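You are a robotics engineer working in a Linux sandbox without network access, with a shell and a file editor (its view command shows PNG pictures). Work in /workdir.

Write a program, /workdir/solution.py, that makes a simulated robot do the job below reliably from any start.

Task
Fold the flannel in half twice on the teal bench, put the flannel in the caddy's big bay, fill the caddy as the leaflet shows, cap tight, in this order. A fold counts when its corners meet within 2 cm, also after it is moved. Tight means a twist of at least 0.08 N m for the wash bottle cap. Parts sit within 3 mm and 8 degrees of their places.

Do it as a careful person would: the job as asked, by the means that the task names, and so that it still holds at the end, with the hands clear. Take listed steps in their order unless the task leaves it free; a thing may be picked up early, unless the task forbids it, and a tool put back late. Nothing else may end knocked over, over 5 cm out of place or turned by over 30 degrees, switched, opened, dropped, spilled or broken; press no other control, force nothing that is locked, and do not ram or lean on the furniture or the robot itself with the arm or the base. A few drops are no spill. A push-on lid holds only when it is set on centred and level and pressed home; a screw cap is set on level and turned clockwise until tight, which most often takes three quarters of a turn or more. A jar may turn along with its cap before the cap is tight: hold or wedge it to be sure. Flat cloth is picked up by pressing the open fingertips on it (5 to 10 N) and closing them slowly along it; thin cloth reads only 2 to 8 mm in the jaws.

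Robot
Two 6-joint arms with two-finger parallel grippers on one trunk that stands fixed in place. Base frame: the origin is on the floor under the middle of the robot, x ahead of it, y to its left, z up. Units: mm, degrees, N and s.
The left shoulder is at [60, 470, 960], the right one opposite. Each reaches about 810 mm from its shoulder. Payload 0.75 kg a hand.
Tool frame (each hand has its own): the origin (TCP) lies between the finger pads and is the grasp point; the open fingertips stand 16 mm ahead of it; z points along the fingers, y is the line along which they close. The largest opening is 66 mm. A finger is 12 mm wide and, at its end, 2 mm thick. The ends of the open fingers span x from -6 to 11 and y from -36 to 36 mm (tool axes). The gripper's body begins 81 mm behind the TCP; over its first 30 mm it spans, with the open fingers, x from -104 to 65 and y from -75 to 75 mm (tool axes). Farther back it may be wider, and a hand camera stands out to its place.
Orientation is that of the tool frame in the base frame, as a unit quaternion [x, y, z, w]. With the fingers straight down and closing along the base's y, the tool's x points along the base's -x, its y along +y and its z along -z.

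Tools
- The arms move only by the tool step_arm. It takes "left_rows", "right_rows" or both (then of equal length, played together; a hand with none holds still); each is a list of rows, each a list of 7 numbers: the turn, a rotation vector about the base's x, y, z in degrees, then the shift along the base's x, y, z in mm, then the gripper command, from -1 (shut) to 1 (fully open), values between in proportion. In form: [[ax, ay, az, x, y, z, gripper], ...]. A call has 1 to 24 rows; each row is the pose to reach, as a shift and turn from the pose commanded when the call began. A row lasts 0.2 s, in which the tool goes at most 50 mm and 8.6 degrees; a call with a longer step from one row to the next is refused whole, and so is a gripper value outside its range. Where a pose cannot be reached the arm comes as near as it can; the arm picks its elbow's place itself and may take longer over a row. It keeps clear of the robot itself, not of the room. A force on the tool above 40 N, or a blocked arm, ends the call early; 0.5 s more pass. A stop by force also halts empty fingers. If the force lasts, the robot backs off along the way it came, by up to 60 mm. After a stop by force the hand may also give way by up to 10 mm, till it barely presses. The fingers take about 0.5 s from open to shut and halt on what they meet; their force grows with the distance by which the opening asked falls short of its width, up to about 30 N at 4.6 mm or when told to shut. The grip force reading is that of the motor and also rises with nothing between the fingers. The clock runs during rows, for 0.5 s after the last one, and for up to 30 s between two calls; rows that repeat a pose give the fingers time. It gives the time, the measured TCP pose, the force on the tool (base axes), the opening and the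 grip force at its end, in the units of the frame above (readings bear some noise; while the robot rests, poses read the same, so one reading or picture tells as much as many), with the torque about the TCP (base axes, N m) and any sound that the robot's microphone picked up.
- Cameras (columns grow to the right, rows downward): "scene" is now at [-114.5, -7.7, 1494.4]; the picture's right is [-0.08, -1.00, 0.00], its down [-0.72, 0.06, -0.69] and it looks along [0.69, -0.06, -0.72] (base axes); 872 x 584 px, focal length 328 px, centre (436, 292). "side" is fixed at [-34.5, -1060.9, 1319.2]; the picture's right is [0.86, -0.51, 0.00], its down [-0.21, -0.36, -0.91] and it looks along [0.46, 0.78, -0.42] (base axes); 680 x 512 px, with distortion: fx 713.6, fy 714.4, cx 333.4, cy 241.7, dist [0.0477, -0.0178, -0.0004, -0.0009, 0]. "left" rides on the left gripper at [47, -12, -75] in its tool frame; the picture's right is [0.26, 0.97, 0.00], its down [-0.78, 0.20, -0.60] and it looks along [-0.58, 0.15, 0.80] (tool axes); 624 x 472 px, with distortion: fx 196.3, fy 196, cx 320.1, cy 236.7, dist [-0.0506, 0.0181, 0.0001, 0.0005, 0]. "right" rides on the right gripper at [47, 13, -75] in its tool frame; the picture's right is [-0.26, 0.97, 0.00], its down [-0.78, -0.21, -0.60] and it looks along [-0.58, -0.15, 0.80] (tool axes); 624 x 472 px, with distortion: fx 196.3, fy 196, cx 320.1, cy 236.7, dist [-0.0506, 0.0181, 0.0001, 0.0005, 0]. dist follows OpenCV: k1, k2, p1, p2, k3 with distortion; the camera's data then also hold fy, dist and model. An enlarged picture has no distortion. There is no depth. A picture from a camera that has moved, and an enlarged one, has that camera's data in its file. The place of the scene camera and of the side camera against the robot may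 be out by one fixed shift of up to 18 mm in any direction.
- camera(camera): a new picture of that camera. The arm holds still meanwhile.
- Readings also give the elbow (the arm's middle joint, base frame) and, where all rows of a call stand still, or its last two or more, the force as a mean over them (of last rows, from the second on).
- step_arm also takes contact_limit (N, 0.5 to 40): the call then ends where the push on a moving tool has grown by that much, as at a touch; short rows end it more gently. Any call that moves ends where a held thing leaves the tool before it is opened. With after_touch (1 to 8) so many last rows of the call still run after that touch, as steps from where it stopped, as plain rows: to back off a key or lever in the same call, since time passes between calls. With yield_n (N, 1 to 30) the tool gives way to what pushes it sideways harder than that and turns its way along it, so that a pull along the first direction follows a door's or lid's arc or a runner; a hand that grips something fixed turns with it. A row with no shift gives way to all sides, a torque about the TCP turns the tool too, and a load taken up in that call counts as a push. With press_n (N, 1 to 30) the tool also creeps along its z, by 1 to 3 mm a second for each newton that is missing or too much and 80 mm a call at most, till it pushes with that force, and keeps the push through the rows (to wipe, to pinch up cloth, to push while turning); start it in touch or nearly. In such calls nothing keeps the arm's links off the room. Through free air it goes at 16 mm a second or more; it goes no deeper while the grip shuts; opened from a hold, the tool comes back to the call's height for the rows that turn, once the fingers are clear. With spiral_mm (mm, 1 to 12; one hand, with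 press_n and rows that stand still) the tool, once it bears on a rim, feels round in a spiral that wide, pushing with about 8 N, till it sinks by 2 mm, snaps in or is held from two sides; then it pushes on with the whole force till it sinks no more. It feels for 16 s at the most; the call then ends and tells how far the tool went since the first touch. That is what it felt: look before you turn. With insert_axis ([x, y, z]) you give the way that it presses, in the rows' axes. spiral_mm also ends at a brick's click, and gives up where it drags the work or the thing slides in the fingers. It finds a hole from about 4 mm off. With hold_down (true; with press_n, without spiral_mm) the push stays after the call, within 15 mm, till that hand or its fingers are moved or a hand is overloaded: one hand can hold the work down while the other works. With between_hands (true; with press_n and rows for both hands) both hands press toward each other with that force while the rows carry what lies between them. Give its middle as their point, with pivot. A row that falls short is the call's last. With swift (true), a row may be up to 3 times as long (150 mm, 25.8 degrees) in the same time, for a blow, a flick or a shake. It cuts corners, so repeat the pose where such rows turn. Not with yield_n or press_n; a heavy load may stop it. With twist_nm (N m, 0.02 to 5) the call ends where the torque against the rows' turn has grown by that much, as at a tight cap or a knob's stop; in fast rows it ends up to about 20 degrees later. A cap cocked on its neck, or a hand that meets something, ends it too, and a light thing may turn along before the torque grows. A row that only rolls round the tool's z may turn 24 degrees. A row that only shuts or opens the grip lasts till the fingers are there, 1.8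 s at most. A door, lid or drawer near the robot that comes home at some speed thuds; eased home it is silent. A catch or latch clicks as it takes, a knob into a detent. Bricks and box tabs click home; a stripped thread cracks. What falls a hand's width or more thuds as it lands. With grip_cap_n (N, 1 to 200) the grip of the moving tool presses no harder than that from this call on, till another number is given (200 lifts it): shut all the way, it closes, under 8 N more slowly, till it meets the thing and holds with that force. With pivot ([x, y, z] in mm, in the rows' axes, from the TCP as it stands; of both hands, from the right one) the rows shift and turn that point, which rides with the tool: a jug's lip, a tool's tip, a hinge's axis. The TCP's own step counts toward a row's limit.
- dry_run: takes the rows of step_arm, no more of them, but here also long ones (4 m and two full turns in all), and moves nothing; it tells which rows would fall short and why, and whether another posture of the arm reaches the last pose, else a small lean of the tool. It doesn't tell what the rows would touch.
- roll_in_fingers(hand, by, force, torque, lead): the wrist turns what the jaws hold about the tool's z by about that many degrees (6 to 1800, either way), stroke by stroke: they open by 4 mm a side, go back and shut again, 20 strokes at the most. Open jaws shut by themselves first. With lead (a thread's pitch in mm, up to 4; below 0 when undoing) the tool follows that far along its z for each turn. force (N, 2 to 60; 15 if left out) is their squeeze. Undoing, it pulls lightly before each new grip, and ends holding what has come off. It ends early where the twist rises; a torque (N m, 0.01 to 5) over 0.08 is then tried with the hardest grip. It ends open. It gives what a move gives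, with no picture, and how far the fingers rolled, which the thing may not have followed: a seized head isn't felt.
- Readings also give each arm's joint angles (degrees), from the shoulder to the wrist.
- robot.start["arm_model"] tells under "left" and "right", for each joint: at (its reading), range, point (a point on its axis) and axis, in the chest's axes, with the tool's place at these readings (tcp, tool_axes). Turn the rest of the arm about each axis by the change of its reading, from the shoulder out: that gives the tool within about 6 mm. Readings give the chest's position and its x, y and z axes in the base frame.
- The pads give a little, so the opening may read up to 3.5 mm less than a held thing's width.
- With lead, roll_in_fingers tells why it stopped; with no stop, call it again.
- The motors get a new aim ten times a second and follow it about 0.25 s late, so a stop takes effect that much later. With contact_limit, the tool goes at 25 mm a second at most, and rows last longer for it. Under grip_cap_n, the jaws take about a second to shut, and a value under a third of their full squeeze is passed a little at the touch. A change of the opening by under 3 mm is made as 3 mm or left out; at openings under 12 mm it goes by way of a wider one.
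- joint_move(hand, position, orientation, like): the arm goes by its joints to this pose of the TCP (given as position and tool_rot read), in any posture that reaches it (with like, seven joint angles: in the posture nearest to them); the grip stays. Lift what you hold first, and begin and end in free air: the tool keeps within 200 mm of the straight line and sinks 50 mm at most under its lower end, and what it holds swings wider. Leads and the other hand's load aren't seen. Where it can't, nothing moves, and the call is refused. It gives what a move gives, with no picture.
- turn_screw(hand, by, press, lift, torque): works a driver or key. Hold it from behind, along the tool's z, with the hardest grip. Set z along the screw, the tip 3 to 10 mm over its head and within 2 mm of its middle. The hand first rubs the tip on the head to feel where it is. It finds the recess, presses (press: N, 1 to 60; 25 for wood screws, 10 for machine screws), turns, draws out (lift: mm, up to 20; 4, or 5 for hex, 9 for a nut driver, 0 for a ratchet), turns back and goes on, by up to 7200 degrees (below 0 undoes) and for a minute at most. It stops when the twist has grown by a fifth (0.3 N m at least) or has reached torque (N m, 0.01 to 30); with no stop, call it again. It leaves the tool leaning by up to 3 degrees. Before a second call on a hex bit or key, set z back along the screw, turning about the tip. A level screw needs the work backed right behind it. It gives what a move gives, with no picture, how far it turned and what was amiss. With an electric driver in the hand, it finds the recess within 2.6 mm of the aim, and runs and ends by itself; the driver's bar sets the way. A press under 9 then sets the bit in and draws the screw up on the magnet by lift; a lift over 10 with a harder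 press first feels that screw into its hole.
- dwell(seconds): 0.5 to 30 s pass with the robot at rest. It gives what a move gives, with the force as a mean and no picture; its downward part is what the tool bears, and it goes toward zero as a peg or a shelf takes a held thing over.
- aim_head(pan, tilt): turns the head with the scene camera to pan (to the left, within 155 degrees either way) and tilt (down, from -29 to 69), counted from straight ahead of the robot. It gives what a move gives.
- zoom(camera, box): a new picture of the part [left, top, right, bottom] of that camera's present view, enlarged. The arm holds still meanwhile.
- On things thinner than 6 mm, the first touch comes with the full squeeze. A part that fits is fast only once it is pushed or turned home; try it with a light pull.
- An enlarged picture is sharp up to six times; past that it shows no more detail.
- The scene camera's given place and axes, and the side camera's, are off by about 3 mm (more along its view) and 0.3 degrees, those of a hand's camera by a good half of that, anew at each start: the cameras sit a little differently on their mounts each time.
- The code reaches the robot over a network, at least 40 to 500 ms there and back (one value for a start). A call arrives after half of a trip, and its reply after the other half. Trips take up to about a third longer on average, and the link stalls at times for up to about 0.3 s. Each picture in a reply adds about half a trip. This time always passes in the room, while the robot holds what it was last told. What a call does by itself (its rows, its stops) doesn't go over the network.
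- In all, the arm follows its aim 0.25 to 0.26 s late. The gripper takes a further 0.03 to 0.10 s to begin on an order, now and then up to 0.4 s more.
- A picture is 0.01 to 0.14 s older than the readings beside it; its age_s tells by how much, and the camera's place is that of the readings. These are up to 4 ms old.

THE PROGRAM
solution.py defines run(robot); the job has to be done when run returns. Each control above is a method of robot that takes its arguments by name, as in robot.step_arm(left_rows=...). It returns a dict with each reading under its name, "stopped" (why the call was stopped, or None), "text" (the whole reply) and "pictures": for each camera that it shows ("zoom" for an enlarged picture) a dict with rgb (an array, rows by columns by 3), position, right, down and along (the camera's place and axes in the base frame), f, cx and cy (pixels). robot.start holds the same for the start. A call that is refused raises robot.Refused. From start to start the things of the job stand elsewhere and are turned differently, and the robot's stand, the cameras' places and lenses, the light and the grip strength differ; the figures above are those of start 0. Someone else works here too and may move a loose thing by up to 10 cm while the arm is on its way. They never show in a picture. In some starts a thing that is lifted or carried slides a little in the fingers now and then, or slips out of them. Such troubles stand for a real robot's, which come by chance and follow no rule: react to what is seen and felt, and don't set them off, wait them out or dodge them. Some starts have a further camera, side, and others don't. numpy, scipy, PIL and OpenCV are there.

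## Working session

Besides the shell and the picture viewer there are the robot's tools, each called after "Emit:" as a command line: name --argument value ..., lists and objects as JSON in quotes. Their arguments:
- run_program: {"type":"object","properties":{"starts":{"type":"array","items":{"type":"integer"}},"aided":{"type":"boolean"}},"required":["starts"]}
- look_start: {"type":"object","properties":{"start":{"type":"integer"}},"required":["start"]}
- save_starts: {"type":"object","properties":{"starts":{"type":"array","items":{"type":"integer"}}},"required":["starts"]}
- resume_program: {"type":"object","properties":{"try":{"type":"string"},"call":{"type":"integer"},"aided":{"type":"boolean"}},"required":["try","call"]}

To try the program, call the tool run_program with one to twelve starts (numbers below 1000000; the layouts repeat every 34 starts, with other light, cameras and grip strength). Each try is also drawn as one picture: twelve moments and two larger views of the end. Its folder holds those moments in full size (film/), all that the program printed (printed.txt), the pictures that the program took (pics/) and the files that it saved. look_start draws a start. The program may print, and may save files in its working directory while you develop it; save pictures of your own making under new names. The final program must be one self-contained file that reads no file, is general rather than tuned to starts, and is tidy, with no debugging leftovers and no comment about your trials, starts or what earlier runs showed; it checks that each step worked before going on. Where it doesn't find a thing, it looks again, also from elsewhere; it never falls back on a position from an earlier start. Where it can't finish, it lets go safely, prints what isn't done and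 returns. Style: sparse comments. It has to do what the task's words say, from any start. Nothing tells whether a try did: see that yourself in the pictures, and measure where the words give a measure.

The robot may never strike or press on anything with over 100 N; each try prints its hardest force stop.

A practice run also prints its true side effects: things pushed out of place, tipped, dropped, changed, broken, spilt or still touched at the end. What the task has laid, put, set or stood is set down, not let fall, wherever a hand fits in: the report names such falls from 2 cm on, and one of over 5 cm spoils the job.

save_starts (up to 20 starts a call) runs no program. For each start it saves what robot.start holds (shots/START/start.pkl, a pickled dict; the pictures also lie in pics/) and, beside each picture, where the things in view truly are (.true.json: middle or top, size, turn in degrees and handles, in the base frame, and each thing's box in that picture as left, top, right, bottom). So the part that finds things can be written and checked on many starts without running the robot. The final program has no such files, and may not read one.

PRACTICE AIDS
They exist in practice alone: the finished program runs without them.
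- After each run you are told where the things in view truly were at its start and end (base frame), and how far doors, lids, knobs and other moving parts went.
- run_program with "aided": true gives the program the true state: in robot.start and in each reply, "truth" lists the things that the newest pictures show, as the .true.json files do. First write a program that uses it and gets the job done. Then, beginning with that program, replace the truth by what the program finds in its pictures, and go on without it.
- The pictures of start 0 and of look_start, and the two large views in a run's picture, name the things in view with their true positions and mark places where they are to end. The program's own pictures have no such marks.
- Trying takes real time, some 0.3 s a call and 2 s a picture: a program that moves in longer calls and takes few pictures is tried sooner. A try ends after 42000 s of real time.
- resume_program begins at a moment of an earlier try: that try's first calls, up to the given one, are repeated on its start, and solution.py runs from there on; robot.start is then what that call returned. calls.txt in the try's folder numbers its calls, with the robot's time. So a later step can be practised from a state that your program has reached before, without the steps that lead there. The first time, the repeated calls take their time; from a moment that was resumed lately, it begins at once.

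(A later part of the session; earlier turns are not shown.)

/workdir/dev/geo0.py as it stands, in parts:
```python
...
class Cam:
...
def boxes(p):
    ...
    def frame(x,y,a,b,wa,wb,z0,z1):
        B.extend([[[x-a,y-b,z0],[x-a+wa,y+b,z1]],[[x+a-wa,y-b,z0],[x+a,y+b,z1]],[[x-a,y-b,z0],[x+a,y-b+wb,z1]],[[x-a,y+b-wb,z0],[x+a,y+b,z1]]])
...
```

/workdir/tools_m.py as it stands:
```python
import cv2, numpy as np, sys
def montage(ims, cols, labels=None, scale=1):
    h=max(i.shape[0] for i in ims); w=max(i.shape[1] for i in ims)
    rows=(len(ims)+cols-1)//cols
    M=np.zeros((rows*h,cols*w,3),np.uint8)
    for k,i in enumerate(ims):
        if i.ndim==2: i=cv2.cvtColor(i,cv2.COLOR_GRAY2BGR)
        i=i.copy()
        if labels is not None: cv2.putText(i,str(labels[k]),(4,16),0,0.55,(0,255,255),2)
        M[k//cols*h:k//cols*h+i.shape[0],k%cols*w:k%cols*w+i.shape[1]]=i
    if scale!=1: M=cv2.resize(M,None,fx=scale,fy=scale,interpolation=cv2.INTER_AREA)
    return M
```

```bash
df -h /workdir | tail -1; mkdir -p /workdir/src && cd /workdir/src && cat > a_geom.py <<'E'
import cv2
import numpy as np
from scipy import ndimage

BENCH = 740.0
UP = np.array([0.0, 0.0, 1.0])
DEG = np.pi / 180


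class Trouble(Exception):
    """A step did not work out."""


# ---------------------------------------------------------------- geometry

def vec(*values):
    return np.array(values, float)


def norm(v):
    return float(np.linalg.norm(v))


def unit(v):
    v = np.asarray(v, float)
    return v / (np.linalg.norm(v, axis=-1, keepdims=True) + 1e-12)


def wrap(angle, period=360.0):
    return (angle + period / 2) % period - period / 2


def heading(v):
    return float(np.degrees(np.arctan2(v[1], v[0])))


def toward(degrees):
    return vec(np.cos(degrees * DEG), np.sin(degrees * DEG), 0)


def rot(rotvec):
    return cv2.Rodrigues(np.asarray(rotvec, float).reshape(3, 1))[0]


def rotvec_of(R):
    v = vec(R[2, 1] - R[1, 2], R[0, 2] - R[2, 0], R[1, 0] - R[0, 1]) / 2
    cos = (np.trace(R) - 1) / 2
    if cos < -0.99:
        return cv2.Rodrigues(np.ascontiguousarray(R))[0].ravel()
    return unit(v) * np.arctan2(norm(v), cos)


def square_up(R):
    u, _, vt = np.linalg.svd(np.asarray(R, float))
    return u @ vt


def pose(p=(0, 0, 0), R=None):
    T = np.eye(4)
    T[:3, 3] = p
    if R is not None:
        T[:3, :3] = R
    return T


def flat_pose(x, y, yaw=0.0, z=BENCH):
    return pose((x, y, z), rot(UP * yaw * DEG))


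def inv(T):
    return pose(-T[:3, :3].T @ T[:3, 3], T[:3, :3].T)


def apply(T, points):
    return np.asarray(points, float) @ T[:3, :3].T + T[:3, 3]


def nudged(T, d):
    """T shifted by d[:3] and turned about its own origin by d[3:], both in the outer axes."""
    return pose(T[:3, 3] + d[:3], rot(d[3:]) @ T[:3, :3])


def shifted(T, d):
    return pose(T[:3, 3] + d, T[:3, :3])


def gap(A, B):
    """The nudge that takes B to A."""
    return np.r_[A[:3, 3] - B[:3, 3], rotvec_of(A[:3, :3] @ B[:3, :3].T)]


def lever(arm):
    """Carries a nudge about one point over to a point that lies at arm from it."""
    M = np.eye(6)
    M[:3, 3:] = [[0, arm[2], -arm[1]], [-arm[2], 0, arm[0]], [arm[1], -arm[0], 0]]
    return M


def spread(shift, turn):
    return np.diag(np.r_[np.ones(3) * shift, np.ones(3) * turn * DEG] ** 2)


def tilt_of(T):
    return float(np.degrees(np.arccos(np.clip(T[2, 2], -1, 1))))


def hand_pose(p, facing, lean=0.0, lean_to=None):
    """Fingers down with the camera looking toward facing; the tips lean out toward lean_to."""
    R = rot(UP * facing * DEG) @ np.diag([-1.0, 1.0, -1.0])
    way = toward(facing if lean_to is None else lean_to)
    return pose(p, rot(np.cross(way, UP) * lean * DEG) @ R)


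class View:
    """A picture with its camera."""

    def __init__(self, picture):
        self.rgb = np.asarray(picture["rgb"])
        axes = np.column_stack([picture["right"], picture["down"], picture["along"]])
        self.T = self.told = pose(picture["position"], square_up(axes))
        self.f = vec(picture["f"], picture.get("fy", picture["f"]))
        self.c = vec(picture["cx"], picture["cy"]) - 0.5
        self.dist = np.array(picture.get("dist", [0.0] * 5), float)
        self.size = vec(self.rgb.shape[1], self.rgb.shape[0])
        self.hidden = np.zeros(self.rgb.shape[:2], bool)

    @property
    def eye(self):
        return self.T[:3, 3]

    def _bend(self, x, y):
        k1, k2, p1, p2, k3 = self.dist
        r2 = np.minimum(x * x + y * y, 6.0)
        return (1 + r2 * (k1 + r2 * (k2 + r2 * k3)),
                2 * p1 * x * y + p2 * (r2 + 2 * x * x), p1 * (r2 + 2 * y * y) + 2 * p2 * x * y)

    def project(self, points):
        X = (np.asarray(points, float) - self.eye) @ self.T[:3, :3]
        z = np.maximum(X[..., 2], 0.02 * np.linalg.norm(X, axis=-1) + 1e-6)
        x, y = X[..., 0] / z, X[..., 1] / z
        g, dx, dy = self._bend(x, y)
        return np.stack([x * g + dx, y * g + dy], -1) * self.f + self.c

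    def rays(self, pixels):
        d = (np.asarray(pixels, float) - self.c) / self.f
        x, y = d[..., 0], d[..., 1]
        for _ in range(8 if self.dist.any() else 0):
            g, dx, dy = self._bend(x, y)
            x, y = (d[..., 0] - dx) / g, (d[..., 1] - dy) / g
        return unit(np.stack([x, y, np.ones_like(x)], -1) @ self.T[:3, :3].T)

    def on_plane(self, pixels, z):
        D = self.rays(pixels)
        return self.eye + D * ((z - self.eye[2]) / np.minimum(D[..., 2], -1e-3))[..., None]

    def sees(self, pixels, margin=5):
        inside = ((pixels >= margin) & (pixels <= self.size - 1 - margin)).all(-1)
        at = np.clip(pixels, 0, self.size - 1).round().astype(int)
        return inside & ~self.hidden[at[..., 1], at[..., 0]]

    def hide(self, points, grow=3):
        """Marks what lies behind the convex hull of these points as not to be used."""
        hull = cv2.convexHull(np.clip(self.project(points), -3000, 3000).round().astype(np.int32))
        mask = np.zeros(self.hidden.shape, np.uint8)
        cv2.fillConvexPoly(mask, hull, 1)
        if grow:
            cv2.polylines(mask, [hull], True, 1, 2 * grow)
        self.hidden = self.hidden | (mask > 0)


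class Plan:
    """A level grid over the bench: rows run along x, columns along y."""

    def __init__(self, low, high, step):
        self.low, self.step = np.asarray(low, float)[:2], step
        self.shape = tuple(np.ceil((np.asarray(high)[:2] - self.low) / step).astype(int) + 1)
        self.xy = self.world(np.stack(np.indices(self.shape), -1))

    def world(self, cells):
        return self.low + np.asarray(cells, float) * self.step

    def cells(self, points):
        return (np.asarray(points, float)[..., :2] - self.low) / self.step

    def warp(self, view, z, image=None):
        """The picture laid out on the plane at height z, and where it is valid."""
        pixels = view.project(np.dstack([self.xy, np.full(self.shape, float(z))]))
        image = view.rgb if image is None else image
        flat = cv2.remap(image, pixels.astype(np.float32), None, cv2.INTER_LINEAR,
                         borderMode=cv2.BORDER_REPLICATE)
        return flat.astype(np.float32), view.sees(pixels, 1)

    def fill(self, polygon):
        mask = np.zeros(self.shape, np.uint8)
        cv2.fillPoly(mask, [(self.cells(polygon)[:, ::-1] * 16).round().astype(np.int32)], 1, shift=4)
        return mask > 0


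def box_corners(low, high):
    return np.array([[x, y, z] for x in (low[0], high[0]) for y in (low[1], high[1])
                     for z in (low[2], high[2])], float)


def ring(radius, z, count=24):
    a = np.arange(count) * 2 * np.pi / count
    return np.stack([radius * np.cos(a), radius * np.sin(a), np.full(count, float(z))], 1)
E
cat > b_arm.py <<'E'
# ---------------------------------------------------------------- arms

JOINTS = [0, 1, 3, 4, 5, 6]
SLACK = vec(0.25, 0.70, 0.20, 0.10, 0.15, 0.30) * DEG
REACH = 597.0
WRIST = 200.0
TIP = 16.0
OPEN = 66.0
# Unknowns of an arm: joint zeros, foot shift and turn, camera mount shift and turn, sag.
DOUBT = np.r_[[2 * DEG] * 6, 11, 11, 5, [0.35 * DEG] * 3, [2.0] * 3, [0.3 * DEG] * 3, [0.3 * DEG] * 2]


class Arm:
    """One arm, moved in the bench's frame. It learns how its readings differ from where it truly is."""

    def __init__(self, robot, side):
        self.robot, self.side, self.reply = robot, side, robot.start
        model = robot.start["arm_model"][side]
        chest = np.array(robot.start["chest position"], float)
        self.home = np.radians(model["at"])[JOINTS]
        self.limits = np.radians(model["range"])[JOINTS]
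        self.points = np.array(model["point"], float)[JOINTS] + chest
        self.axes = unit(np.array(model["axis"], float)[JOINTS])
        self.tool = pose(np.array(model["tcp"]) + chest, square_up(np.array(model["tool_axes"]).T))
        self.shoulder = self.points[1]
        self.error = np.zeros(len(DOUBT))
        self.error_cov = np.diag(DOUBT ** 2)
        self.sightings = []
        self.grip = 1.0
        self._take(robot.start)
        self.mount = inv(self.read) @ View(robot.start["pictures"][side]).told
        self._resync()

    def _chain(self, q):
        R, t = np.eye(3), np.zeros(3)
        points, axes = np.zeros((6, 3)), np.zeros((6, 3))
        for j in range(6):
            points[j], axes[j] = R @ self.points[j] + t, R @ self.axes[j]
            turn = rot(axes[j] * (q[j] - self.home[j]))
            R, t = turn @ R, turn @ (t - points[j]) + points[j]
        T = pose(t, R) @ self.tool
        return T, np.r_[np.cross(axes, T[:3, 3] - points).T, axes.T], points

    def _true(self, q, error=None):
        e = self.error if error is None else error
        T, J, points = self._chain(q)
        out = [norm((points[4] - points[j])[:2]) / 500 for j in (1, 2)]
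        T, J, _ = self._chain(q + e[:6] + np.r_[0, e[18:20] * out, 0, 0, 0])
        foot = pose(self.shoulder + e[6:9], rot(e[9:12])) @ pose(-self.shoulder)
        return foot @ T, J

    def _solve(self, T, q, forward):
        for _ in range(30):
            now, J = forward(q)[:2]
            miss = gap(T, now) * vec(1, 1, 1, 200, 200, 200)
            if norm(miss) < 0.01:
                break
            J = J * vec(1, 1, 1, 200, 200, 200)[:, None]
            step = np.linalg.solve(J.T @ J + 4 * np.eye(6), J.T @ miss)
            q = q + step * min(1, 0.4 / np.abs(step).max())
            q[2] = max(q[2], 19 * DEG)
        return q

    def _take(self, reply):
        self.reply = reply
        x, y, z, w = unit(self.value("tool_rot"))
        R = rot(unit(vec(x, y, z)) * 2 * np.arctan2(norm(vec(x, y, z)), w))
        self.read = pose(self.value("position"), R)
        self.q = self._solve(self.read, np.radians(self.value("joint angles"))[JOINTS], self._chain)

    def _resync(self):
        self.command, self.lead = self.read.copy(), np.zeros(6)

    def value(self, name):
        return np.array(self.reply[f"{self.side}_{name}"], float)

    @property
    def T(self):
        return self._true(self.q)[0] @ inv(self._chain(self.q)[0]) @ self.read

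    @property
    def width(self):
        return float(self.value("width"))

    def stretch(self, T):
        """How far beyond comfortable reach this tool pose lies (negative: within)."""
        return norm(apply(T, (0, 0, -WRIST)) - self.shoulder - self.error[6:9]) - REACH

    def bearing(self, p):
        return heading(np.asarray(p)[:2] - self.shoulder[:2])

    def lean_for(self, p, facing, spare=0.0, lean_to=None):
        """The least outward lean of the tool that brings p within reach, or None."""
        return next((lean for lean in np.arange(0.0, 76.0)
                     if self.stretch(hand_pose(p, facing, lean, lean_to)) <= -spare), None)

    # Seeing

    def _camera(self, q, error):
        return self._true(q, error)[0] @ self.mount @ pose(error[12:15], rot(error[15:18]))

    def _camera_slopes(self, q):
        T = self._camera(q, self.error)
        return T, np.stack([gap(self._camera(q, self.error + d), T) / d.sum()
                            for d in np.diag(DOUBT * 0.01)], 1)

    def camera_cov(self):
        H = self._camera_slopes(self.q)[1]
        return H @ self.error_cov @ H.T + spread(0.5, 0.15)

    def look(self, box=None):
        if box is None:
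            picture = self.robot.camera(camera=self.side)["pictures"][self.side]
        else:
            picture = self.robot.zoom(camera=self.side, box=box)["pictures"]["zoom"]
        view = View(picture)
        self.read = view.told @ inv(self.mount)
        self.q = self._solve(self.read, self.q, self._chain)
        view.T = self.T @ self.mount @ pose(self.error[12:15], rot(self.error[15:18]))
        view.tool = self.T
        for side in (-1, 1):
            for part in FINGER:
                view.hide(apply(view.tool, (part + vec(0, self.width / 2, 0)) * vec(1, side, 1)))
        return view

    def learn(self, camera, cov):
        """Takes in that the camera, at the present joint readings, truly stands at this pose."""
        self.sightings.append((self.q.copy(), camera, np.linalg.inv(cov + spread(0.3, 0.08))))
        for _ in range(3):
            A, b = np.diag(DOUBT ** -2), -self.error / DOUBT ** 2
            for q, seen, weight in self.sightings:
                T, H = self._camera_slopes(q)
                miss = gap(seen, T)
                weight = weight / (1 + (miss @ weight @ miss / 60 if _ else 0))
                A, b = A + H.T @ weight @ H, b + H.T @ weight @ miss
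            self.error_cov = np.linalg.inv(A)
            self.error = self.error + self.error_cov @ b

    # Moving

    def _send(self, commands, grips, **options):
        for first in range(0, len(commands), 24):
            batch = commands[first:first + 24]
            rows = []
            for T, grip in zip(batch, grips[first:first + 24]):
                d = gap(T, self.command)
                rows.append([float(v) for v in (*np.degrees(d[3:]), *d[:3], grip)])
            before = self.command
            self._take(self.robot.step_arm(**{f"{self.side}_rows": rows}, **options))
            self.command, self.grip = batch[-1], rows[-1][6]
            stopped = self.reply["stopped"]
            if stopped and "row's line" in stopped:
                line = [nudged(A, gap(B, A) * s) for A, B in zip([before] + batch, batch)
                        for s in np.linspace(0, 1, 21)]
                self.command = min(line, key=lambda T: norm(T[:3, 3] - self.read[:3, 3]))
                self.lead = np.zeros(6)
            elif stopped or "press_n" in options:
                self._resync()
            if stopped:
                return stopped
        return None

    def follow(self, path, start=None, width=None, **options):
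        """Plays tool poses, one a row, leading each joint by its slack. Returns why it stopped, if so."""
        q = self.q if start is None else self._solve(start, self.q, self._true)
        offset = self._solve(self.command, self.q, self._chain) - q - self.lead
        commands = [self.command]
        for T in path:
            goal = self._solve(T, q, self._true)
            self.lead = np.clip(self.lead + 6 * (goal - q), -SLACK, SLACK)
            q = goal
            aim = q + offset + self.lead
            aim[2] = max(aim[2], 15 * DEG)
            last = commands[-1]
            d = gap(self._chain(aim)[0], last)
            count = int(max(norm(d[:3]) / 49, norm(d[3:]) / (8.4 * DEG))) + 1
            commands += [nudged(last, d * (i + 1) / count) for i in range(count)]
        grip = self.grip if width is None else float(np.clip(width / 33 - 1, -1, 1))
        return self._send(commands[1:], [grip] * (len(commands) - 1), **options)

    def go(self, *stops, speed=200.0, start=None, **options):
        """Moves in straight lines through these tool poses, easing out at the last."""
        path, last = [], self.T if start is None else start
        for k, T in enumerate(stops):
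            d = gap(T, last)
            count = int(max(norm(d[:3]) / (0.2 * speed), norm(d[3:]) / (min(7.5, speed / 15) * DEG))) + 1
            steps = np.arange(1, count + 1) / count
            if k == len(stops) - 1 and max(norm(d[:3]), 200 * norm(d[3:])) / count > 12:
                steps = np.r_[steps[:-1], 1 - 0.35 / count, 1 - 0.08 / count, 1]
            path += [nudged(last, d * s) for s in steps]
            last = T
        return self.follow(path, start=start, **options)

    def settle(self, T, within=0.6, turn=0.6, tries=5):
        """Corrects the pose until it lies this near to T."""
        for _ in range(tries):
            d = gap(T, self.T)
            if norm(d[:3]) <= within and norm(d[3:]) <= turn * DEG:
                break
            stopped = self.go(T, speed=60)
            if stopped:
                return stopped
        return None

    def set_width(self, width, rows=1, **options):
        """Moves the fingers, over so many rows, with the arm still."""
        grips = np.linspace(self.grip, np.clip(width / 33 - 1, -1, 1), rows + 1)[1:]
        return self._send([self.command] * rows, list(grips), **options)
E
cat > c_fit.py <<'E'
# ---------------------------------------------------------------- fitting models to edges

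# One finger and its carriage, as convex pieces in the tool frame, counted from its inner face.
FINGER = [
    np.array([[x * s, y, z] for s in (-1, 1) for x, y, z in
              [(6.5, 0, 16.5), (6.5, 3, 16.5), (12, 0, -45), (14, 27, -28), (14, 30, -45)]]),
    np.array([[x * s, y, z] for s in (-1, 1) for x, y, z in
              [(13, 3, -44), (14, 27, -28), (16, 48, -52), (18, 3, -62), (18, 48, -62)]]),
]


def profiles(image, pixels, normals, offsets, along=(-1, 0, 1)):
    """Samples of the image across each edge."""
    tangents = np.stack([-normals[:, 1], normals[:, 0]], 1)
    line = pixels[:, None] + normals[:, None] * offsets[None, :, None]
    return sum(cv2.remap(image, (line + k * tangents[:, None]).astype(np.float32), None, cv2.INTER_LINEAR,
                         borderMode=cv2.BORDER_REPLICATE) for k in along) / len(along)


def find_edges(image, pixels, normals, reach, least):
    """The nearest strong step along each normal: a rise in a grey image, any change in a colour one."""
    offsets = np.arange(-reach - 2.5, reach + 2.6, 0.5)
    slope = 2 * ndimage.gaussian_filter1d(profiles(image, pixels, normals, offsets), 1.6, axis=1, order=1)
    if slope.ndim == 3:
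        slope = np.sqrt((slope ** 2).mean(2))
    peak = (slope[:, 1:-1] >= slope[:, :-2]) & (slope[:, 1:-1] >= slope[:, 2:]) & (slope[:, 1:-1] > least)
    score = peak * np.sqrt(np.maximum(slope[:, 1:-1], 0)) * np.exp(-0.7 * (offsets[1:-1] / reach) ** 2)
    k = score[:, 4:-4].argmax(1) + 5
    rows = np.arange(len(pixels))
    a, b, c = slope[rows, k - 1], slope[rows, k], slope[rows, k + 1]
    found = offsets[k] + 0.25 * np.clip((a - c) / np.minimum(a - 2 * b + c, -1e-6), -1, 1)
    return found, peak[rows, k - 1]


def edge_normals(view, points, tangents):
    pixels = view.project(points)
    t = unit(view.project(points + 0.3 * tangents) - pixels)
    return pixels, np.stack([-t[:, 1], t[:, 0]], 1)


class Fit:
    """A model's pose in a view, refined from a guess with covariance cov by laying its edges on the picture's."""

    def __init__(self, view, T, cov, stages, guess=None):
        self.T, self.cov, self.share, self.count = T, cov, 0.0, 0
        guess = T if guess is None else guess
        prior = np.linalg.inv(cov)
        for edges, image, reach, least in stages:
            local, pixels, normals = edges(view, self.T)
            total = len(local)
            if total < 15:
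                return
            offset, found = find_edges(image, pixels, normals, reach, least)
            if found.sum() < 12:
                return
            local, normals = local[found], normals[found]
            target = pixels[found] + normals * offset[found, None]
            for scale in (0.5, 0.3, 0.2, 0.15):
                points = apply(self.T, local)
                pixels = view.project(points)
                miss = ((target - pixels) * normals).sum(1)
                pull = np.stack([((view.project(points + 0.01 * e) - pixels) * normals).sum(1)
                                 for e in np.eye(3)], 1) * 100
                J = np.c_[pull, np.cross(points - self.T[:3, 3], pull)]
                # Neighbouring edge points err together, so each counts for less.
                weight = 0.5 / (1 + (miss / (scale * max(reach, 2.5))) ** 2) / max(1, reach / 3) ** 2
                self.info = J.T @ (J * weight[:, None])
                step = np.linalg.solve(self.info + prior, J.T @ (weight * miss) + prior @ gap(guess, self.T))
                self.T = nudged(self.T, step)
        self.cov = np.linalg.inv(self.info + prior)
        self.count = int((np.abs(miss - J @ step) < 0.8).sum())
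        self.share = self.count / total


# ---------------------------------------------------------------- the caddy (its own frame, z from the bench)

FLOOR = 8.5
BAY = vec(66.5, 0, 8)
SHORT_PEG, TALL_PEG, SOCKET = vec(-62, 60, FLOOR), vec(-62, -5, FLOOR), vec(-55, -66, FLOOR)
LONG_FRAME, SQUARE_FRAME = vec(-130, 36, FLOOR), vec(-127, -64, FLOOR)
OUTLINE = np.array([[-165, -103, 0], [165, -103, 0], [165, 103, 0], [-165, 103, 0]], float)


def frame_walls(centre, a, b, wall, foot, top):
    x, y = centre[:2]
    return [[[x - a, y - b, foot], [x - a + wall, y + b, top]], [[x + a - wall, y - b, foot], [x + a, y + b, top]],
            [[x - a, y - b, foot], [x + a, y - b + wall, top]], [[x - a, y + b - wall, foot], [x + a, y + b, top]]]


WALLS = np.array(frame_walls((0, 0), 165, 103, 6, 0, 17.8) + [[[-32, -97, FLOOR], [-26, 97, 17.7]]]
                 + frame_walls(LONG_FRAME, 21.8, 54.8, 3.9, FLOOR, 17.8)
                 + frame_walls(SQUARE_FRAME, 22.55, 22.55, 3.9, FLOOR, 23.7), float)
SOLIDS = np.concatenate([WALLS, [[[-26, -97, 0], [159, 97, 8]], [[-159, -97, 0], [-26, 97, FLOOR]]]])


def wall_edges(step=4.0):
    lines = [(vec(-159, s * 97, FLOOR), vec(-32, s * 97, FLOOR)) for s in (-1, 1)]
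    lines.append((vec(-159, -97, FLOOR), vec(-159, 97, FLOOR)))
    for low, high in WALLS:
        corners = box_corners(low, high)
        lines += [(corners[i], corners[i | bit]) for i in range(8) for bit in (1, 2, 4) if not i & bit]
    points, tangents = [], []
    for a, b in lines:
        count = max(1, int(norm(b - a) / step))
        points += [a + (b - a) * (k + 0.5) / count for k in range(count)]
        tangents += [unit(b - a)] * count
    return np.array(points), np.array(tangents)


WALL_POINTS, WALL_TANGENTS = wall_edges()


def first_hit(boxes, eye, rays):
    rays = np.where(np.abs(rays) < 1e-9, 1e-9, rays)[:, None]
    a, b = (boxes[None, :, 0] - eye) / rays, (boxes[None, :, 1] - eye) / rays
    near, far = np.minimum(a, b).max(-1), np.maximum(a, b).min(-1)
    near = np.where((near <= far) & (near > 0), near, 1e6)
    return np.where(near.min(1) < 1e6, near.argmin(1), -1), near.min(1)


def caddy_edges(view, T, creases=True):
    """The caddy's visible edges, with normals that point to the brighter wood."""
    pixels, normals = edge_normals(view, apply(T, WALL_POINTS), WALL_TANGENTS @ T[:3, :3].T)
    eye = apply(inv(T), view.eye)
    keep = np.nonzero(view.sees(pixels))[0]
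    to = WALL_POINTS[keep] - eye
    keep = keep[first_hit(SOLIDS, eye, unit(to))[1] > np.linalg.norm(to, axis=1) - 0.05]
    pixels, normals = pixels[keep], normals[keep]

    def level(offset):
        rays = view.rays(pixels + normals * offset) @ T[:3, :3]
        solid, distance = first_hit(SOLIDS, eye, rays)
        top = creases & (eye[2] + rays[:, 2] * distance > SOLIDS[solid, 1, 2] - 1e-3)
        return np.where((solid < 0) | (solid > len(WALLS)), 0, np.where(solid == len(WALLS), -1, 1 + top))

    a, b = level(0.3), level(-0.3)
    clear = (a != b) & (a >= 0) & (b >= 0) & (a == level(2.0)) & (b == level(-2.0))
    return WALL_POINTS[keep][clear], pixels[clear], (normals * np.where(a > b, 1, -1)[:, None])[clear]


def caddy_outline(view, T):
    return caddy_edges(view, T, creases=False)


def fit_caddy(view, T, cov):
    """Finds the caddy near T; where the guess is loose, tries turns of the view first."""
    rgb = view.rgb.astype(np.float32)
    if view.f[0] > 600:
        rgb = cv2.GaussianBlur(rgb, (0, 0), 0.9)
    hue, wood = rgb[..., 0] - rgb[..., 1], rgb[..., 0] - 0.6 * rgb[..., 1]
    fine = [(caddy_edges, wood, reach, 2.5) for reach in (2.5, 2, 2)]
    local, pixels, normals = caddy_outline(view, T)
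    if len(local) < 30:
        return Fit(view, T, cov, [])
    points = apply(T, local[::len(local) // 150 + 1])
    normals = normals[::len(local) // 150 + 1]
    root = np.linalg.cholesky(cov)
    drift = np.mean(sum(((view.project(apply(nudged(T, d), local)) - pixels) ** 2).sum(1) for d in root.T)) ** 0.5
    starts = [T]
    if drift > 3:
        soft = cv2.GaussianBlur(hue, (0, 0), max(2.0, drift / 8))
        slope = np.dstack([cv2.Sobel(soft, cv2.CV_32F, 1, 0), cv2.Sobel(soft, cv2.CV_32F, 0, 1)])
        slope /= np.linalg.norm(slope, axis=2, keepdims=True) + 12
        draws = np.random.default_rng(0).normal(size=(6000, 6)) @ root.T * 1.2
        for shrink in (0.35, 0.15, 0):
            arm = points - T[:3, 3]
            swing = np.cross(draws[:, None, 3:], arm)
            moved = points + draws[:, None, :3] + swing + np.cross(draws[:, None, 3:], swing) / 2
            at = np.clip(view.project(moved), 0, view.size - 1).round().astype(int)
            order = np.argsort(-(slope[at[..., 1], at[..., 0]] * normals).sum((1, 2)))
            best = draws[order[:20]]
            draws = np.repeat(best, 150, 0) + np.random.default_rng(1).normal(size=(3000, 6)) @ root.T * shrink
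        starts += [nudged(T, d) for d in best[[0, 4, 12]]]
    rough = [(caddy_outline, hue, reach, 2.0) for reach in ((8, 6, 4, 3) if drift > 3 else (4, 3))]
    fits = []
    for start in starts[::-1]:
        fits.append(Fit(view, start, cov, rough + fine, guess=T))
        if fits[-1].share > 0.85:
            break
    return max(fits, key=lambda fit: fit.count)


def spot_caddy(view):
    """The caddy's rough pose from a wide view, by matching its plan."""
    plan = Plan((100, -650), (900, 500), 4.0)
    flat, valid = plan.warp(view, BENCH + 14)
    patch = Plan((-185, -185), (185, 185), 1.0)
    best = (-1.0, None)
    for yaw in range(-45, 46, 3):
        turn = flat_pose(0, 0, yaw, 0)
        picture = np.full(patch.shape + (3,), (70, 110, 100), np.float32)
        for (low, high), colour in zip(SOLIDS[::-1], [(45, 58, 48), (165, 115, 70)] + [(175, 120, 72)] * len(WALLS)):
            picture[patch.fill(apply(turn, box_corners(low, high)[[0, 2, 6, 4]]))] = colour
        inside = patch.fill(apply(turn, OUTLINE * 1.12)).astype(np.float32)
        picture, inside = (cv2.resize(a, (93, 93), interpolation=cv2.INTER_AREA) for a in (picture, inside))
        score = cv2.matchTemplate(flat, picture, cv2.TM_CCOEFF_NORMED, mask=np.dstack([inside] * 3))
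        score = np.nan_to_num(score, posinf=0, neginf=0) * valid[46:-46, 46:-46]
        cell = np.unravel_index(score.argmax(), score.shape)
        if score[cell] > best[0]:
            best = (float(score[cell]), flat_pose(*plan.world(np.add(cell, 46)), yaw))
    return best
E
cat > ../dev/lib.py <<'E'
import sys,glob,os,json,pickle,time
sys.path.insert(0,'/workdir')
from tools_m import montage
for _f in sorted(glob.glob('/workdir/src/[a-y]_*.py')): exec(compile(open(_f).read(),_f,'exec'))
np.set_printoptions(linewidth=200,suppress=True,precision=2)
def load_pic(path):
    d=json.load(open(path[:-4]+'.json')); d['rgb']=np.ascontiguousarray(cv2.imread(path)[...,::-1]); return d
def shot(k): return pickle.load(open(f'/workdir/shots/{k}/start.pkl','rb'))
def truth(k):
    T={}
    for f in glob.glob(f'/workdir/shots/{k}/pics/*.true.json'):
        for th in json.load(open(f))['things']: T[(th['name'],tuple(th.get('centre',th.get('top'))))]=th
    return list(T.values())
def save(im,name='a'): cv2.imwrite(f'/workdir/tmp/{name}.png',im)
def bgr(a): return np.ascontiguousarray(np.clip(a,0,255).astype(np.uint8)[...,::-1])
def dots(view,px,K=2,box=None,im=None,col=(255,255,255)):
    box=np.array(box if box is not None else [0,0,*view.size]).astype(int)
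    if im is None: im=cv2.resize(bgr(view.rgb[box[1]:box[3],box[0]:box[2]]),None,fx=K,fy=K,interpolation=cv2.INTER_CUBIC)
    for u in px: cv2.circle(im,tuple(int(a) for a in (u-box[:2]+.5)*K),1,col,-1)
    return im
E
cd ../dev && cat > t1.py <<'E'
from lib import *
class R: pass
LOG=pickle.load(open('../runs/005_start9/log.pkl','rb')); L=[l for l in LOG if l['kind']=='pic']
C=flat_pose(435,-120)
for side in('right','left'):
    rb=R(); rb.start=LOG[0]['r']; A=Arm(rb,side); print(A.mount)
    for k,l in enumerate(L):
        if l['side']!=side: continue
        A._take(l['last']); rb.camera=lambda camera: l['r']
        t=time.time(); v=A.look(); M=lever(C[:3,3]-v.eye); cov=M@A.camera_cov()@M.T
        f=fit_caddy(v,C,cov); t1=time.time()
        cam=C@inv(f.T)@v.T; d=gap(cam,v.T); Mi=lever(v.eye-C[:3,3])
        print(k,f.count,round(f.share,2),d[:3],d[3:]/DEG,'sd',np.sqrt(np.diag(f.cov))[:3],round(t1-t,2))
        if f.share>.6: A.learn(cam,Mi@np.linalg.inv(f.info)@Mi.T)
        if k in(0,22):
            im=bgr(v.rgb); im[v.hidden]+=40; save(im,side)
    print(A.error/DOUBT, np.sqrt(np.diag(A.error_cov))/DOUBT)
    if side=='right':
        A.q=np.radians([-12.8,31.8,107.4,0.4,40.2,-14.1]); print(gap(A._true(A.q)[0],A._chain(A.q)[0]))
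save(montage([cv2.imread('../tmp/right.png'),cv2.imread('../tmp/left.png')],2))
for k in range(0,34,3):
    t=time.time(); sc,T=spot_caddy(View(shot(k)['pictures']['scene'])); c=[t_ for t_ in truth(k) if t_['name']=='record care caddy'][0]['centre']
    print(k,round(sc,2),T[:2,3]-c[:2],heading(T[:3,0]),round(time.time()-t,2))
E
python3 t1.py
```

```text
/dev/vda        252G  1.7G   80G   3% /
[[ -0.26  -0.77  -0.58  46.74]
 [  0.97  -0.2   -0.15  12.34]
 [ -0.    -0.6    0.8  -75.25]
 [  0.     0.     0.     1.  ]]
0 642 0.97 [-2.65  5.07 -9.16] [-1.38 -1.9   1.22] sd [0.07 0.13 0.14] 0.41
1 795 0.95 [-1.39 -0.81  0.7 ] [-0.   -0.06 -0.06] sd [0.07 0.11 0.14] 0.41
2 283 0.95 [-0.11 -0.52 -0.95] [-0.17 -0.06  0.1 ] sd [0.2  0.15 0.29] 0.24
3 358 0.94 [-0.06  0.03 -0.36] [-0.01 -0.11  0.02] sd [0.16 0.17 0.26] 0.06
4 455 0.92 [-0.09 -0.16 -0.01] [ 0.03  0.06 -0.02] sd [0.11 0.12 0.2 ] 0.07
5 525 0.95 [-0.08  0.11  0.08] [-0.04 -0.06 -0.07] sd [0.12 0.19 0.2 ] 0.07
6 560 0.96 [0.29 0.26 0.07] [ 0.03 -0.02 -0.04] sd [0.1  0.11 0.16] 0.07
7 571 0.87 [-0.47  0.04  0.11] [-0.01  0.01 -0.01] sd [0.13 0.15 0.23] 0.07
8 453 0.92 [-0.06 -0.02  0.13] [-0.03 -0.    0.01] sd [0.13 0.1  0.19] 0.07
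9 260 0.88 [-0.05  0.07 -0.13] [0.03 0.03 0.09] sd [0.48 0.21 0.37] 0.04
10 341 0.99 [ 0.01 -0.05 -0.16] [ 0.    0.01 -0.01] sd [0.13 0.12 0.21] 0.05
11 477 0.98 [ 0.11 -0.    0.02] [-0.   -0.03 -0.02] sd [0.12 0.1  0.18] 0.07
12 376 0.96 [-0.09  0.11 -0.06] [-0.02 -0.03 -0.01] sd [0.09 0.12 0.12] 0.06
13 700 0.95 [ 0.23  0.03 -0.25] [-0.04 -0.09 -0.01] sd [0.07 0.1  0.12] 0.08
14 413 1.0 [-0.1   0.18 -0.22] [-0.01 -0.02  0.01] sd [0.09 0.1  0.12] 0.05
15 610 0.86 [-0.19 -0.13 -0.05] [0.   0.02 0.03] sd [0.09 0.12 0.2 ] 0.08
16 163 1.0 [ 0.08 -0.18 -0.02] [-0.06 -0.02  0.07] sd [0.27 0.12 0.41] 0.04
17 623 0.91 [-0.25 -0.05  0.25] [ 0.01  0.01 -0.03] sd [0.11 0.11 0.2 ] 0.08
18 367 0.97 [-0.17  0.11  0.04] [ 0.01 -0.02 -0.  ] sd [0.1  0.11 0.12] 0.05
19 633 0.91 [-0.06 -0.01 -0.09] [-0.02  0.03 -0.01] sd [0.06 0.16 0.25] 0.09
20 247 0.98 [0.01 0.03 0.03] [ 0.01 -0.   -0.02] sd [0.22 0.13 0.12] 0.05
21 537 0.95 [-0.04 -0.37 -0.04] [-0.02 -0.    0.01] sd [0.07 0.07 0.12] 0.07
[ 0.38 -0.05 -0.11 -1.32 -0.05  0.27 -0.13  0.25 -1.04 -0.72  1.12  0.07  0.54 -0.65  0.28 -0.36  0.02 -0.02 -0.38 -0.11] [0.17 0.16 0.07 0.02 0.04 0.15 0.05 0.04 0.19 0.37 0.35 0.99 0.15 0.14 0.17 0.15 0.6  0.79 0.41 0.76]
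[-0.1   0.94 -5.28 -0.04  0.    0.04]
[[  0.26  -0.78  -0.58  47.11]
 [  0.97   0.2    0.15 -11.97]
 [ -0.    -0.6    0.8  -75.4 ]
 [  0.     0.     0.     1.  ]]
22 519 0.81 [-3.57  0.64 -1.79] [-3.29  0.58 -1.2 ] sd [0.12 0.18 0.2 ] 0.64
23 229 0.77 [-0.82 -1.13 -0.37] [ 0.14  0.37 -0.13] sd [0.57 0.4  0.48] 0.06
24 344 0.78 [0.17 0.45 0.06] [-0.05 -0.08  0.02] sd [0.2  0.27 0.34] 0.07
25 344 0.74 [-0.2  -0.03  0.03] [-0.12  0.01 -0.01] sd [0.3  0.32 0.31] 0.06
26 257 0.76 [-0.23 -0.36 -0.42] [ 0.01 -0.03  0.01] sd [0.13 0.33 0.46] 0.07
27 228 0.84 [-0.34  0.25 -0.14] [-0.02  0.06  0.  ] sd [0.33 0.32 0.43] 0.04
28 363 0.78 [ 0.09 -0.32 -0.23] [-0.04 -0.02  0.02] sd [0.14 0.28 0.39] 0.06
29 655 0.82 [0.13 0.05 0.  ] [-0.03  0.03  0.01] sd [0.12 0.15 0.25] 0.09
30 164 0.68 [ 0.18  0.08 -0.19] [ 0.02 -0.02 -0.  ] sd [0.43 0.36 0.42] 0.05
31 534 0.87 [0.   0.02 0.07] [-0.05  0.05  0.  ] sd [0.09 0.17 0.23] 0.07
32 214 0.96 [-0.01  0.02 -0.15] [0.01 0.   0.  ] sd [0.17 0.26 0.36] 0.05
33 728 0.93 [-0.04 -0.03 -0.09] [-0.11  0.04  0.12] sd [0.08 0.11 0.2 ] 0.09
34 415 0.83 [0.01 0.14 0.09] [-0.04  0.01  0.  ] sd [0.12 0.2  0.21] 0.06
35 576 0.85 [ 0.07 -0.18 -0.14] [-0.02 -0.03 -0.02] sd [0.13 0.22 0.29] 0.08
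36 544 0.77 [ 0.05  0.16 -0.05] [-0.01 -0.07  0.01] sd [0.12 0.15 0.26] 0.08
37 371 0.78 [0.02 0.13 0.16] [ 0.01  0.03 -0.01] sd [0.08 0.17 0.24] 0.07
38 446 0.95 [ 0.34  0.11 -0.05] [-0.   -0.03  0.03] sd [0.08 0.12 0.19] 0.07
39 615 0.93 [-0.05  0.03  0.05] [-0.    0.01  0.  ] sd [0.12 0.16 0.25] 0.09
40 187 0.91 [ 0.01 -0.13 -0.11] [-0.06  0.01  0.  ] sd [0.2 0.2 0.4] 0.04
41 309 0.84 [ 0.02  0.05 -0.05] [-0.05  0.01 -0.01] sd [0.09 0.15 0.21] 0.05
42 425 0.8 [-0.03  0.05 -0.04] [-0.02  0.    0.01] sd [0.08 0.16 0.2 ] 0.06
43 223 0.75 [ 0.1  -0.09 -0.21] [-0.04 -0.04  0.03] sd [0.11 0.25 0.19] 0.05
[-0.32 -0.1   0.11  1.16 -1.17 -1.2  -0.59  0.18 -0.7  -0.38  0.63  0.06 -0.14 -0.36 -1.17 -0.08  0.07  0.3  -0.16 -0.04] [0.18 0.2  0.1  0.03 0.06 0.15 0.07 0.05 0.27 0.49 0.34 0.99 0.17 0.16 0.22 0.19 0.61 0.8  0.52 0.92]
0 0.66 [  9. -16.] 0.0 0.74
3 0.74 [7. 4.] 0.0 0.74
6 0.7 [19. -8.] 0.0 0.73
9 0.73 [  9. -10.] 0.0 0.75
12 0.68 [17. -2.] 0.0 0.74
15 0.71 [13. -2.] 0.0 0.76
18 0.72 [13. -2.] 0.0 0.77
21 0.75 [9. 2.] 0.0 0.76
24 0.74 [15.  4.] 0.0 0.79
27 0.66 [15. -6.] 0.0 0.74
30 0.69 [17. -6.] 0.0 0.75
33 0.74 [13. -2.] 0.0 0.75
```

View /workdir/tmp/a.png

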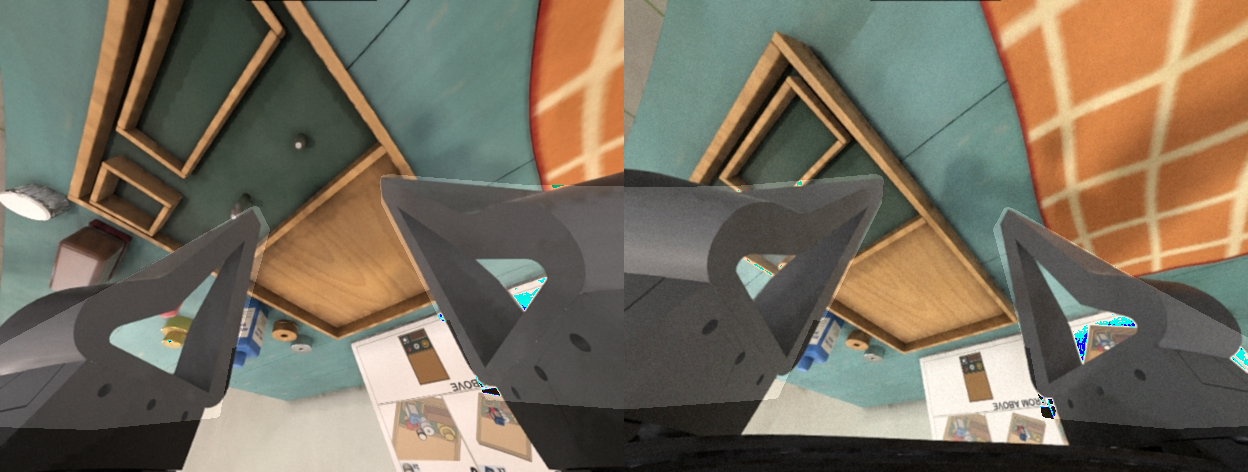

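```bash
cd /workdir && ls -la . src dev runs && wc -l src/*
```

```text
.:
total 48
drwxr-xr-x  9 agent agent 4096 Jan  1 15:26 .
drwxr-xr-x 22 root  root  4096 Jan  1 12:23 ..
drwxr-xr-x  2 agent agent 4096 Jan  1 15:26 dev
drwxr-xr-x  2 agent agent 4096 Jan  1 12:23 pics
drwxr-xr-x  6 agent agent 4096 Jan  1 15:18 runs
drwxr-xr-x 36 agent agent 4096 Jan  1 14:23 shots
-rw-r--r--  1 agent agent 3821 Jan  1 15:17 solution.py
drwxr-xr-x  2 agent agent 4096 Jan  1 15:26 src
drwxr-xr-x  3 agent agent 4096 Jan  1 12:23 start0
drwxr-xr-x  2 agent agent 4096 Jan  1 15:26 tmp
-rw-r--r--  1 agent agent  587 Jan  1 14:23 tools_m.py

dev:
total 64
drwxr-xr-x 2 agent agent  4096 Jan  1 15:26 .
drwxr-xr-x 9 agent agent  4096 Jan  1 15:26 ..
-rw-r--r-- 1 agent agent 16439 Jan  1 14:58 ba.pkl
-rw-r--r-- 1 agent agent  2762 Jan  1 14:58 ba.py
-rw-r--r-- 1 agent agent  1087 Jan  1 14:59 em.py
-rw-r--r-- 1 agent agent  2400 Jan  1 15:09 em2.py
-rw-r--r-- 1 agent agent  6545 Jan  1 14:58 geo0.py
-rw-r--r-- 1 agent agent   875 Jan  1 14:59 kin0.py
-rw-r--r-- 1 agent agent  1179 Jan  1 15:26 lib.py
-rw-r--r-- 1 agent agent   857 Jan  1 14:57 ov.py
-rw-r--r-- 1 agent agent  1338 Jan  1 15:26 t1.py

runs:
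total 24
drwxr-xr-x 6 agent agent 4096 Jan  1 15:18 .
drwxr-xr-x 9 agent agent 4096 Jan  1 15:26 ..
drwxr-xr-x 3 agent agent 4096 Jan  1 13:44 002_start1
drwxr-xr-x 4 agent agent 4096 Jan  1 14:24 004_start9
drwxr-xr-x 4 agent agent 4096 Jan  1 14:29 005_start9
drwxr-xr-x 4 agent agent 4096 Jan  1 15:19 006_start9

src:
total 40
drwxr-xr-x 2 agent agent  4096 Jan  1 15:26 .
drwxr-xr-x 9 agent agent  4096 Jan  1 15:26 ..
-rw-r--r-- 1 agent agent  6634 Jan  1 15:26 a_geom.py
-rw-r--r-- 1 agent agent  9360 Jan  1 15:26 b_arm.py
-rw-r--r-- 1 agent agent 10163 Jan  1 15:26 c_fit.py
  206 src/a_geom.py
  208 src/b_arm.py
  201 src/c_fit.py
  615 total
```

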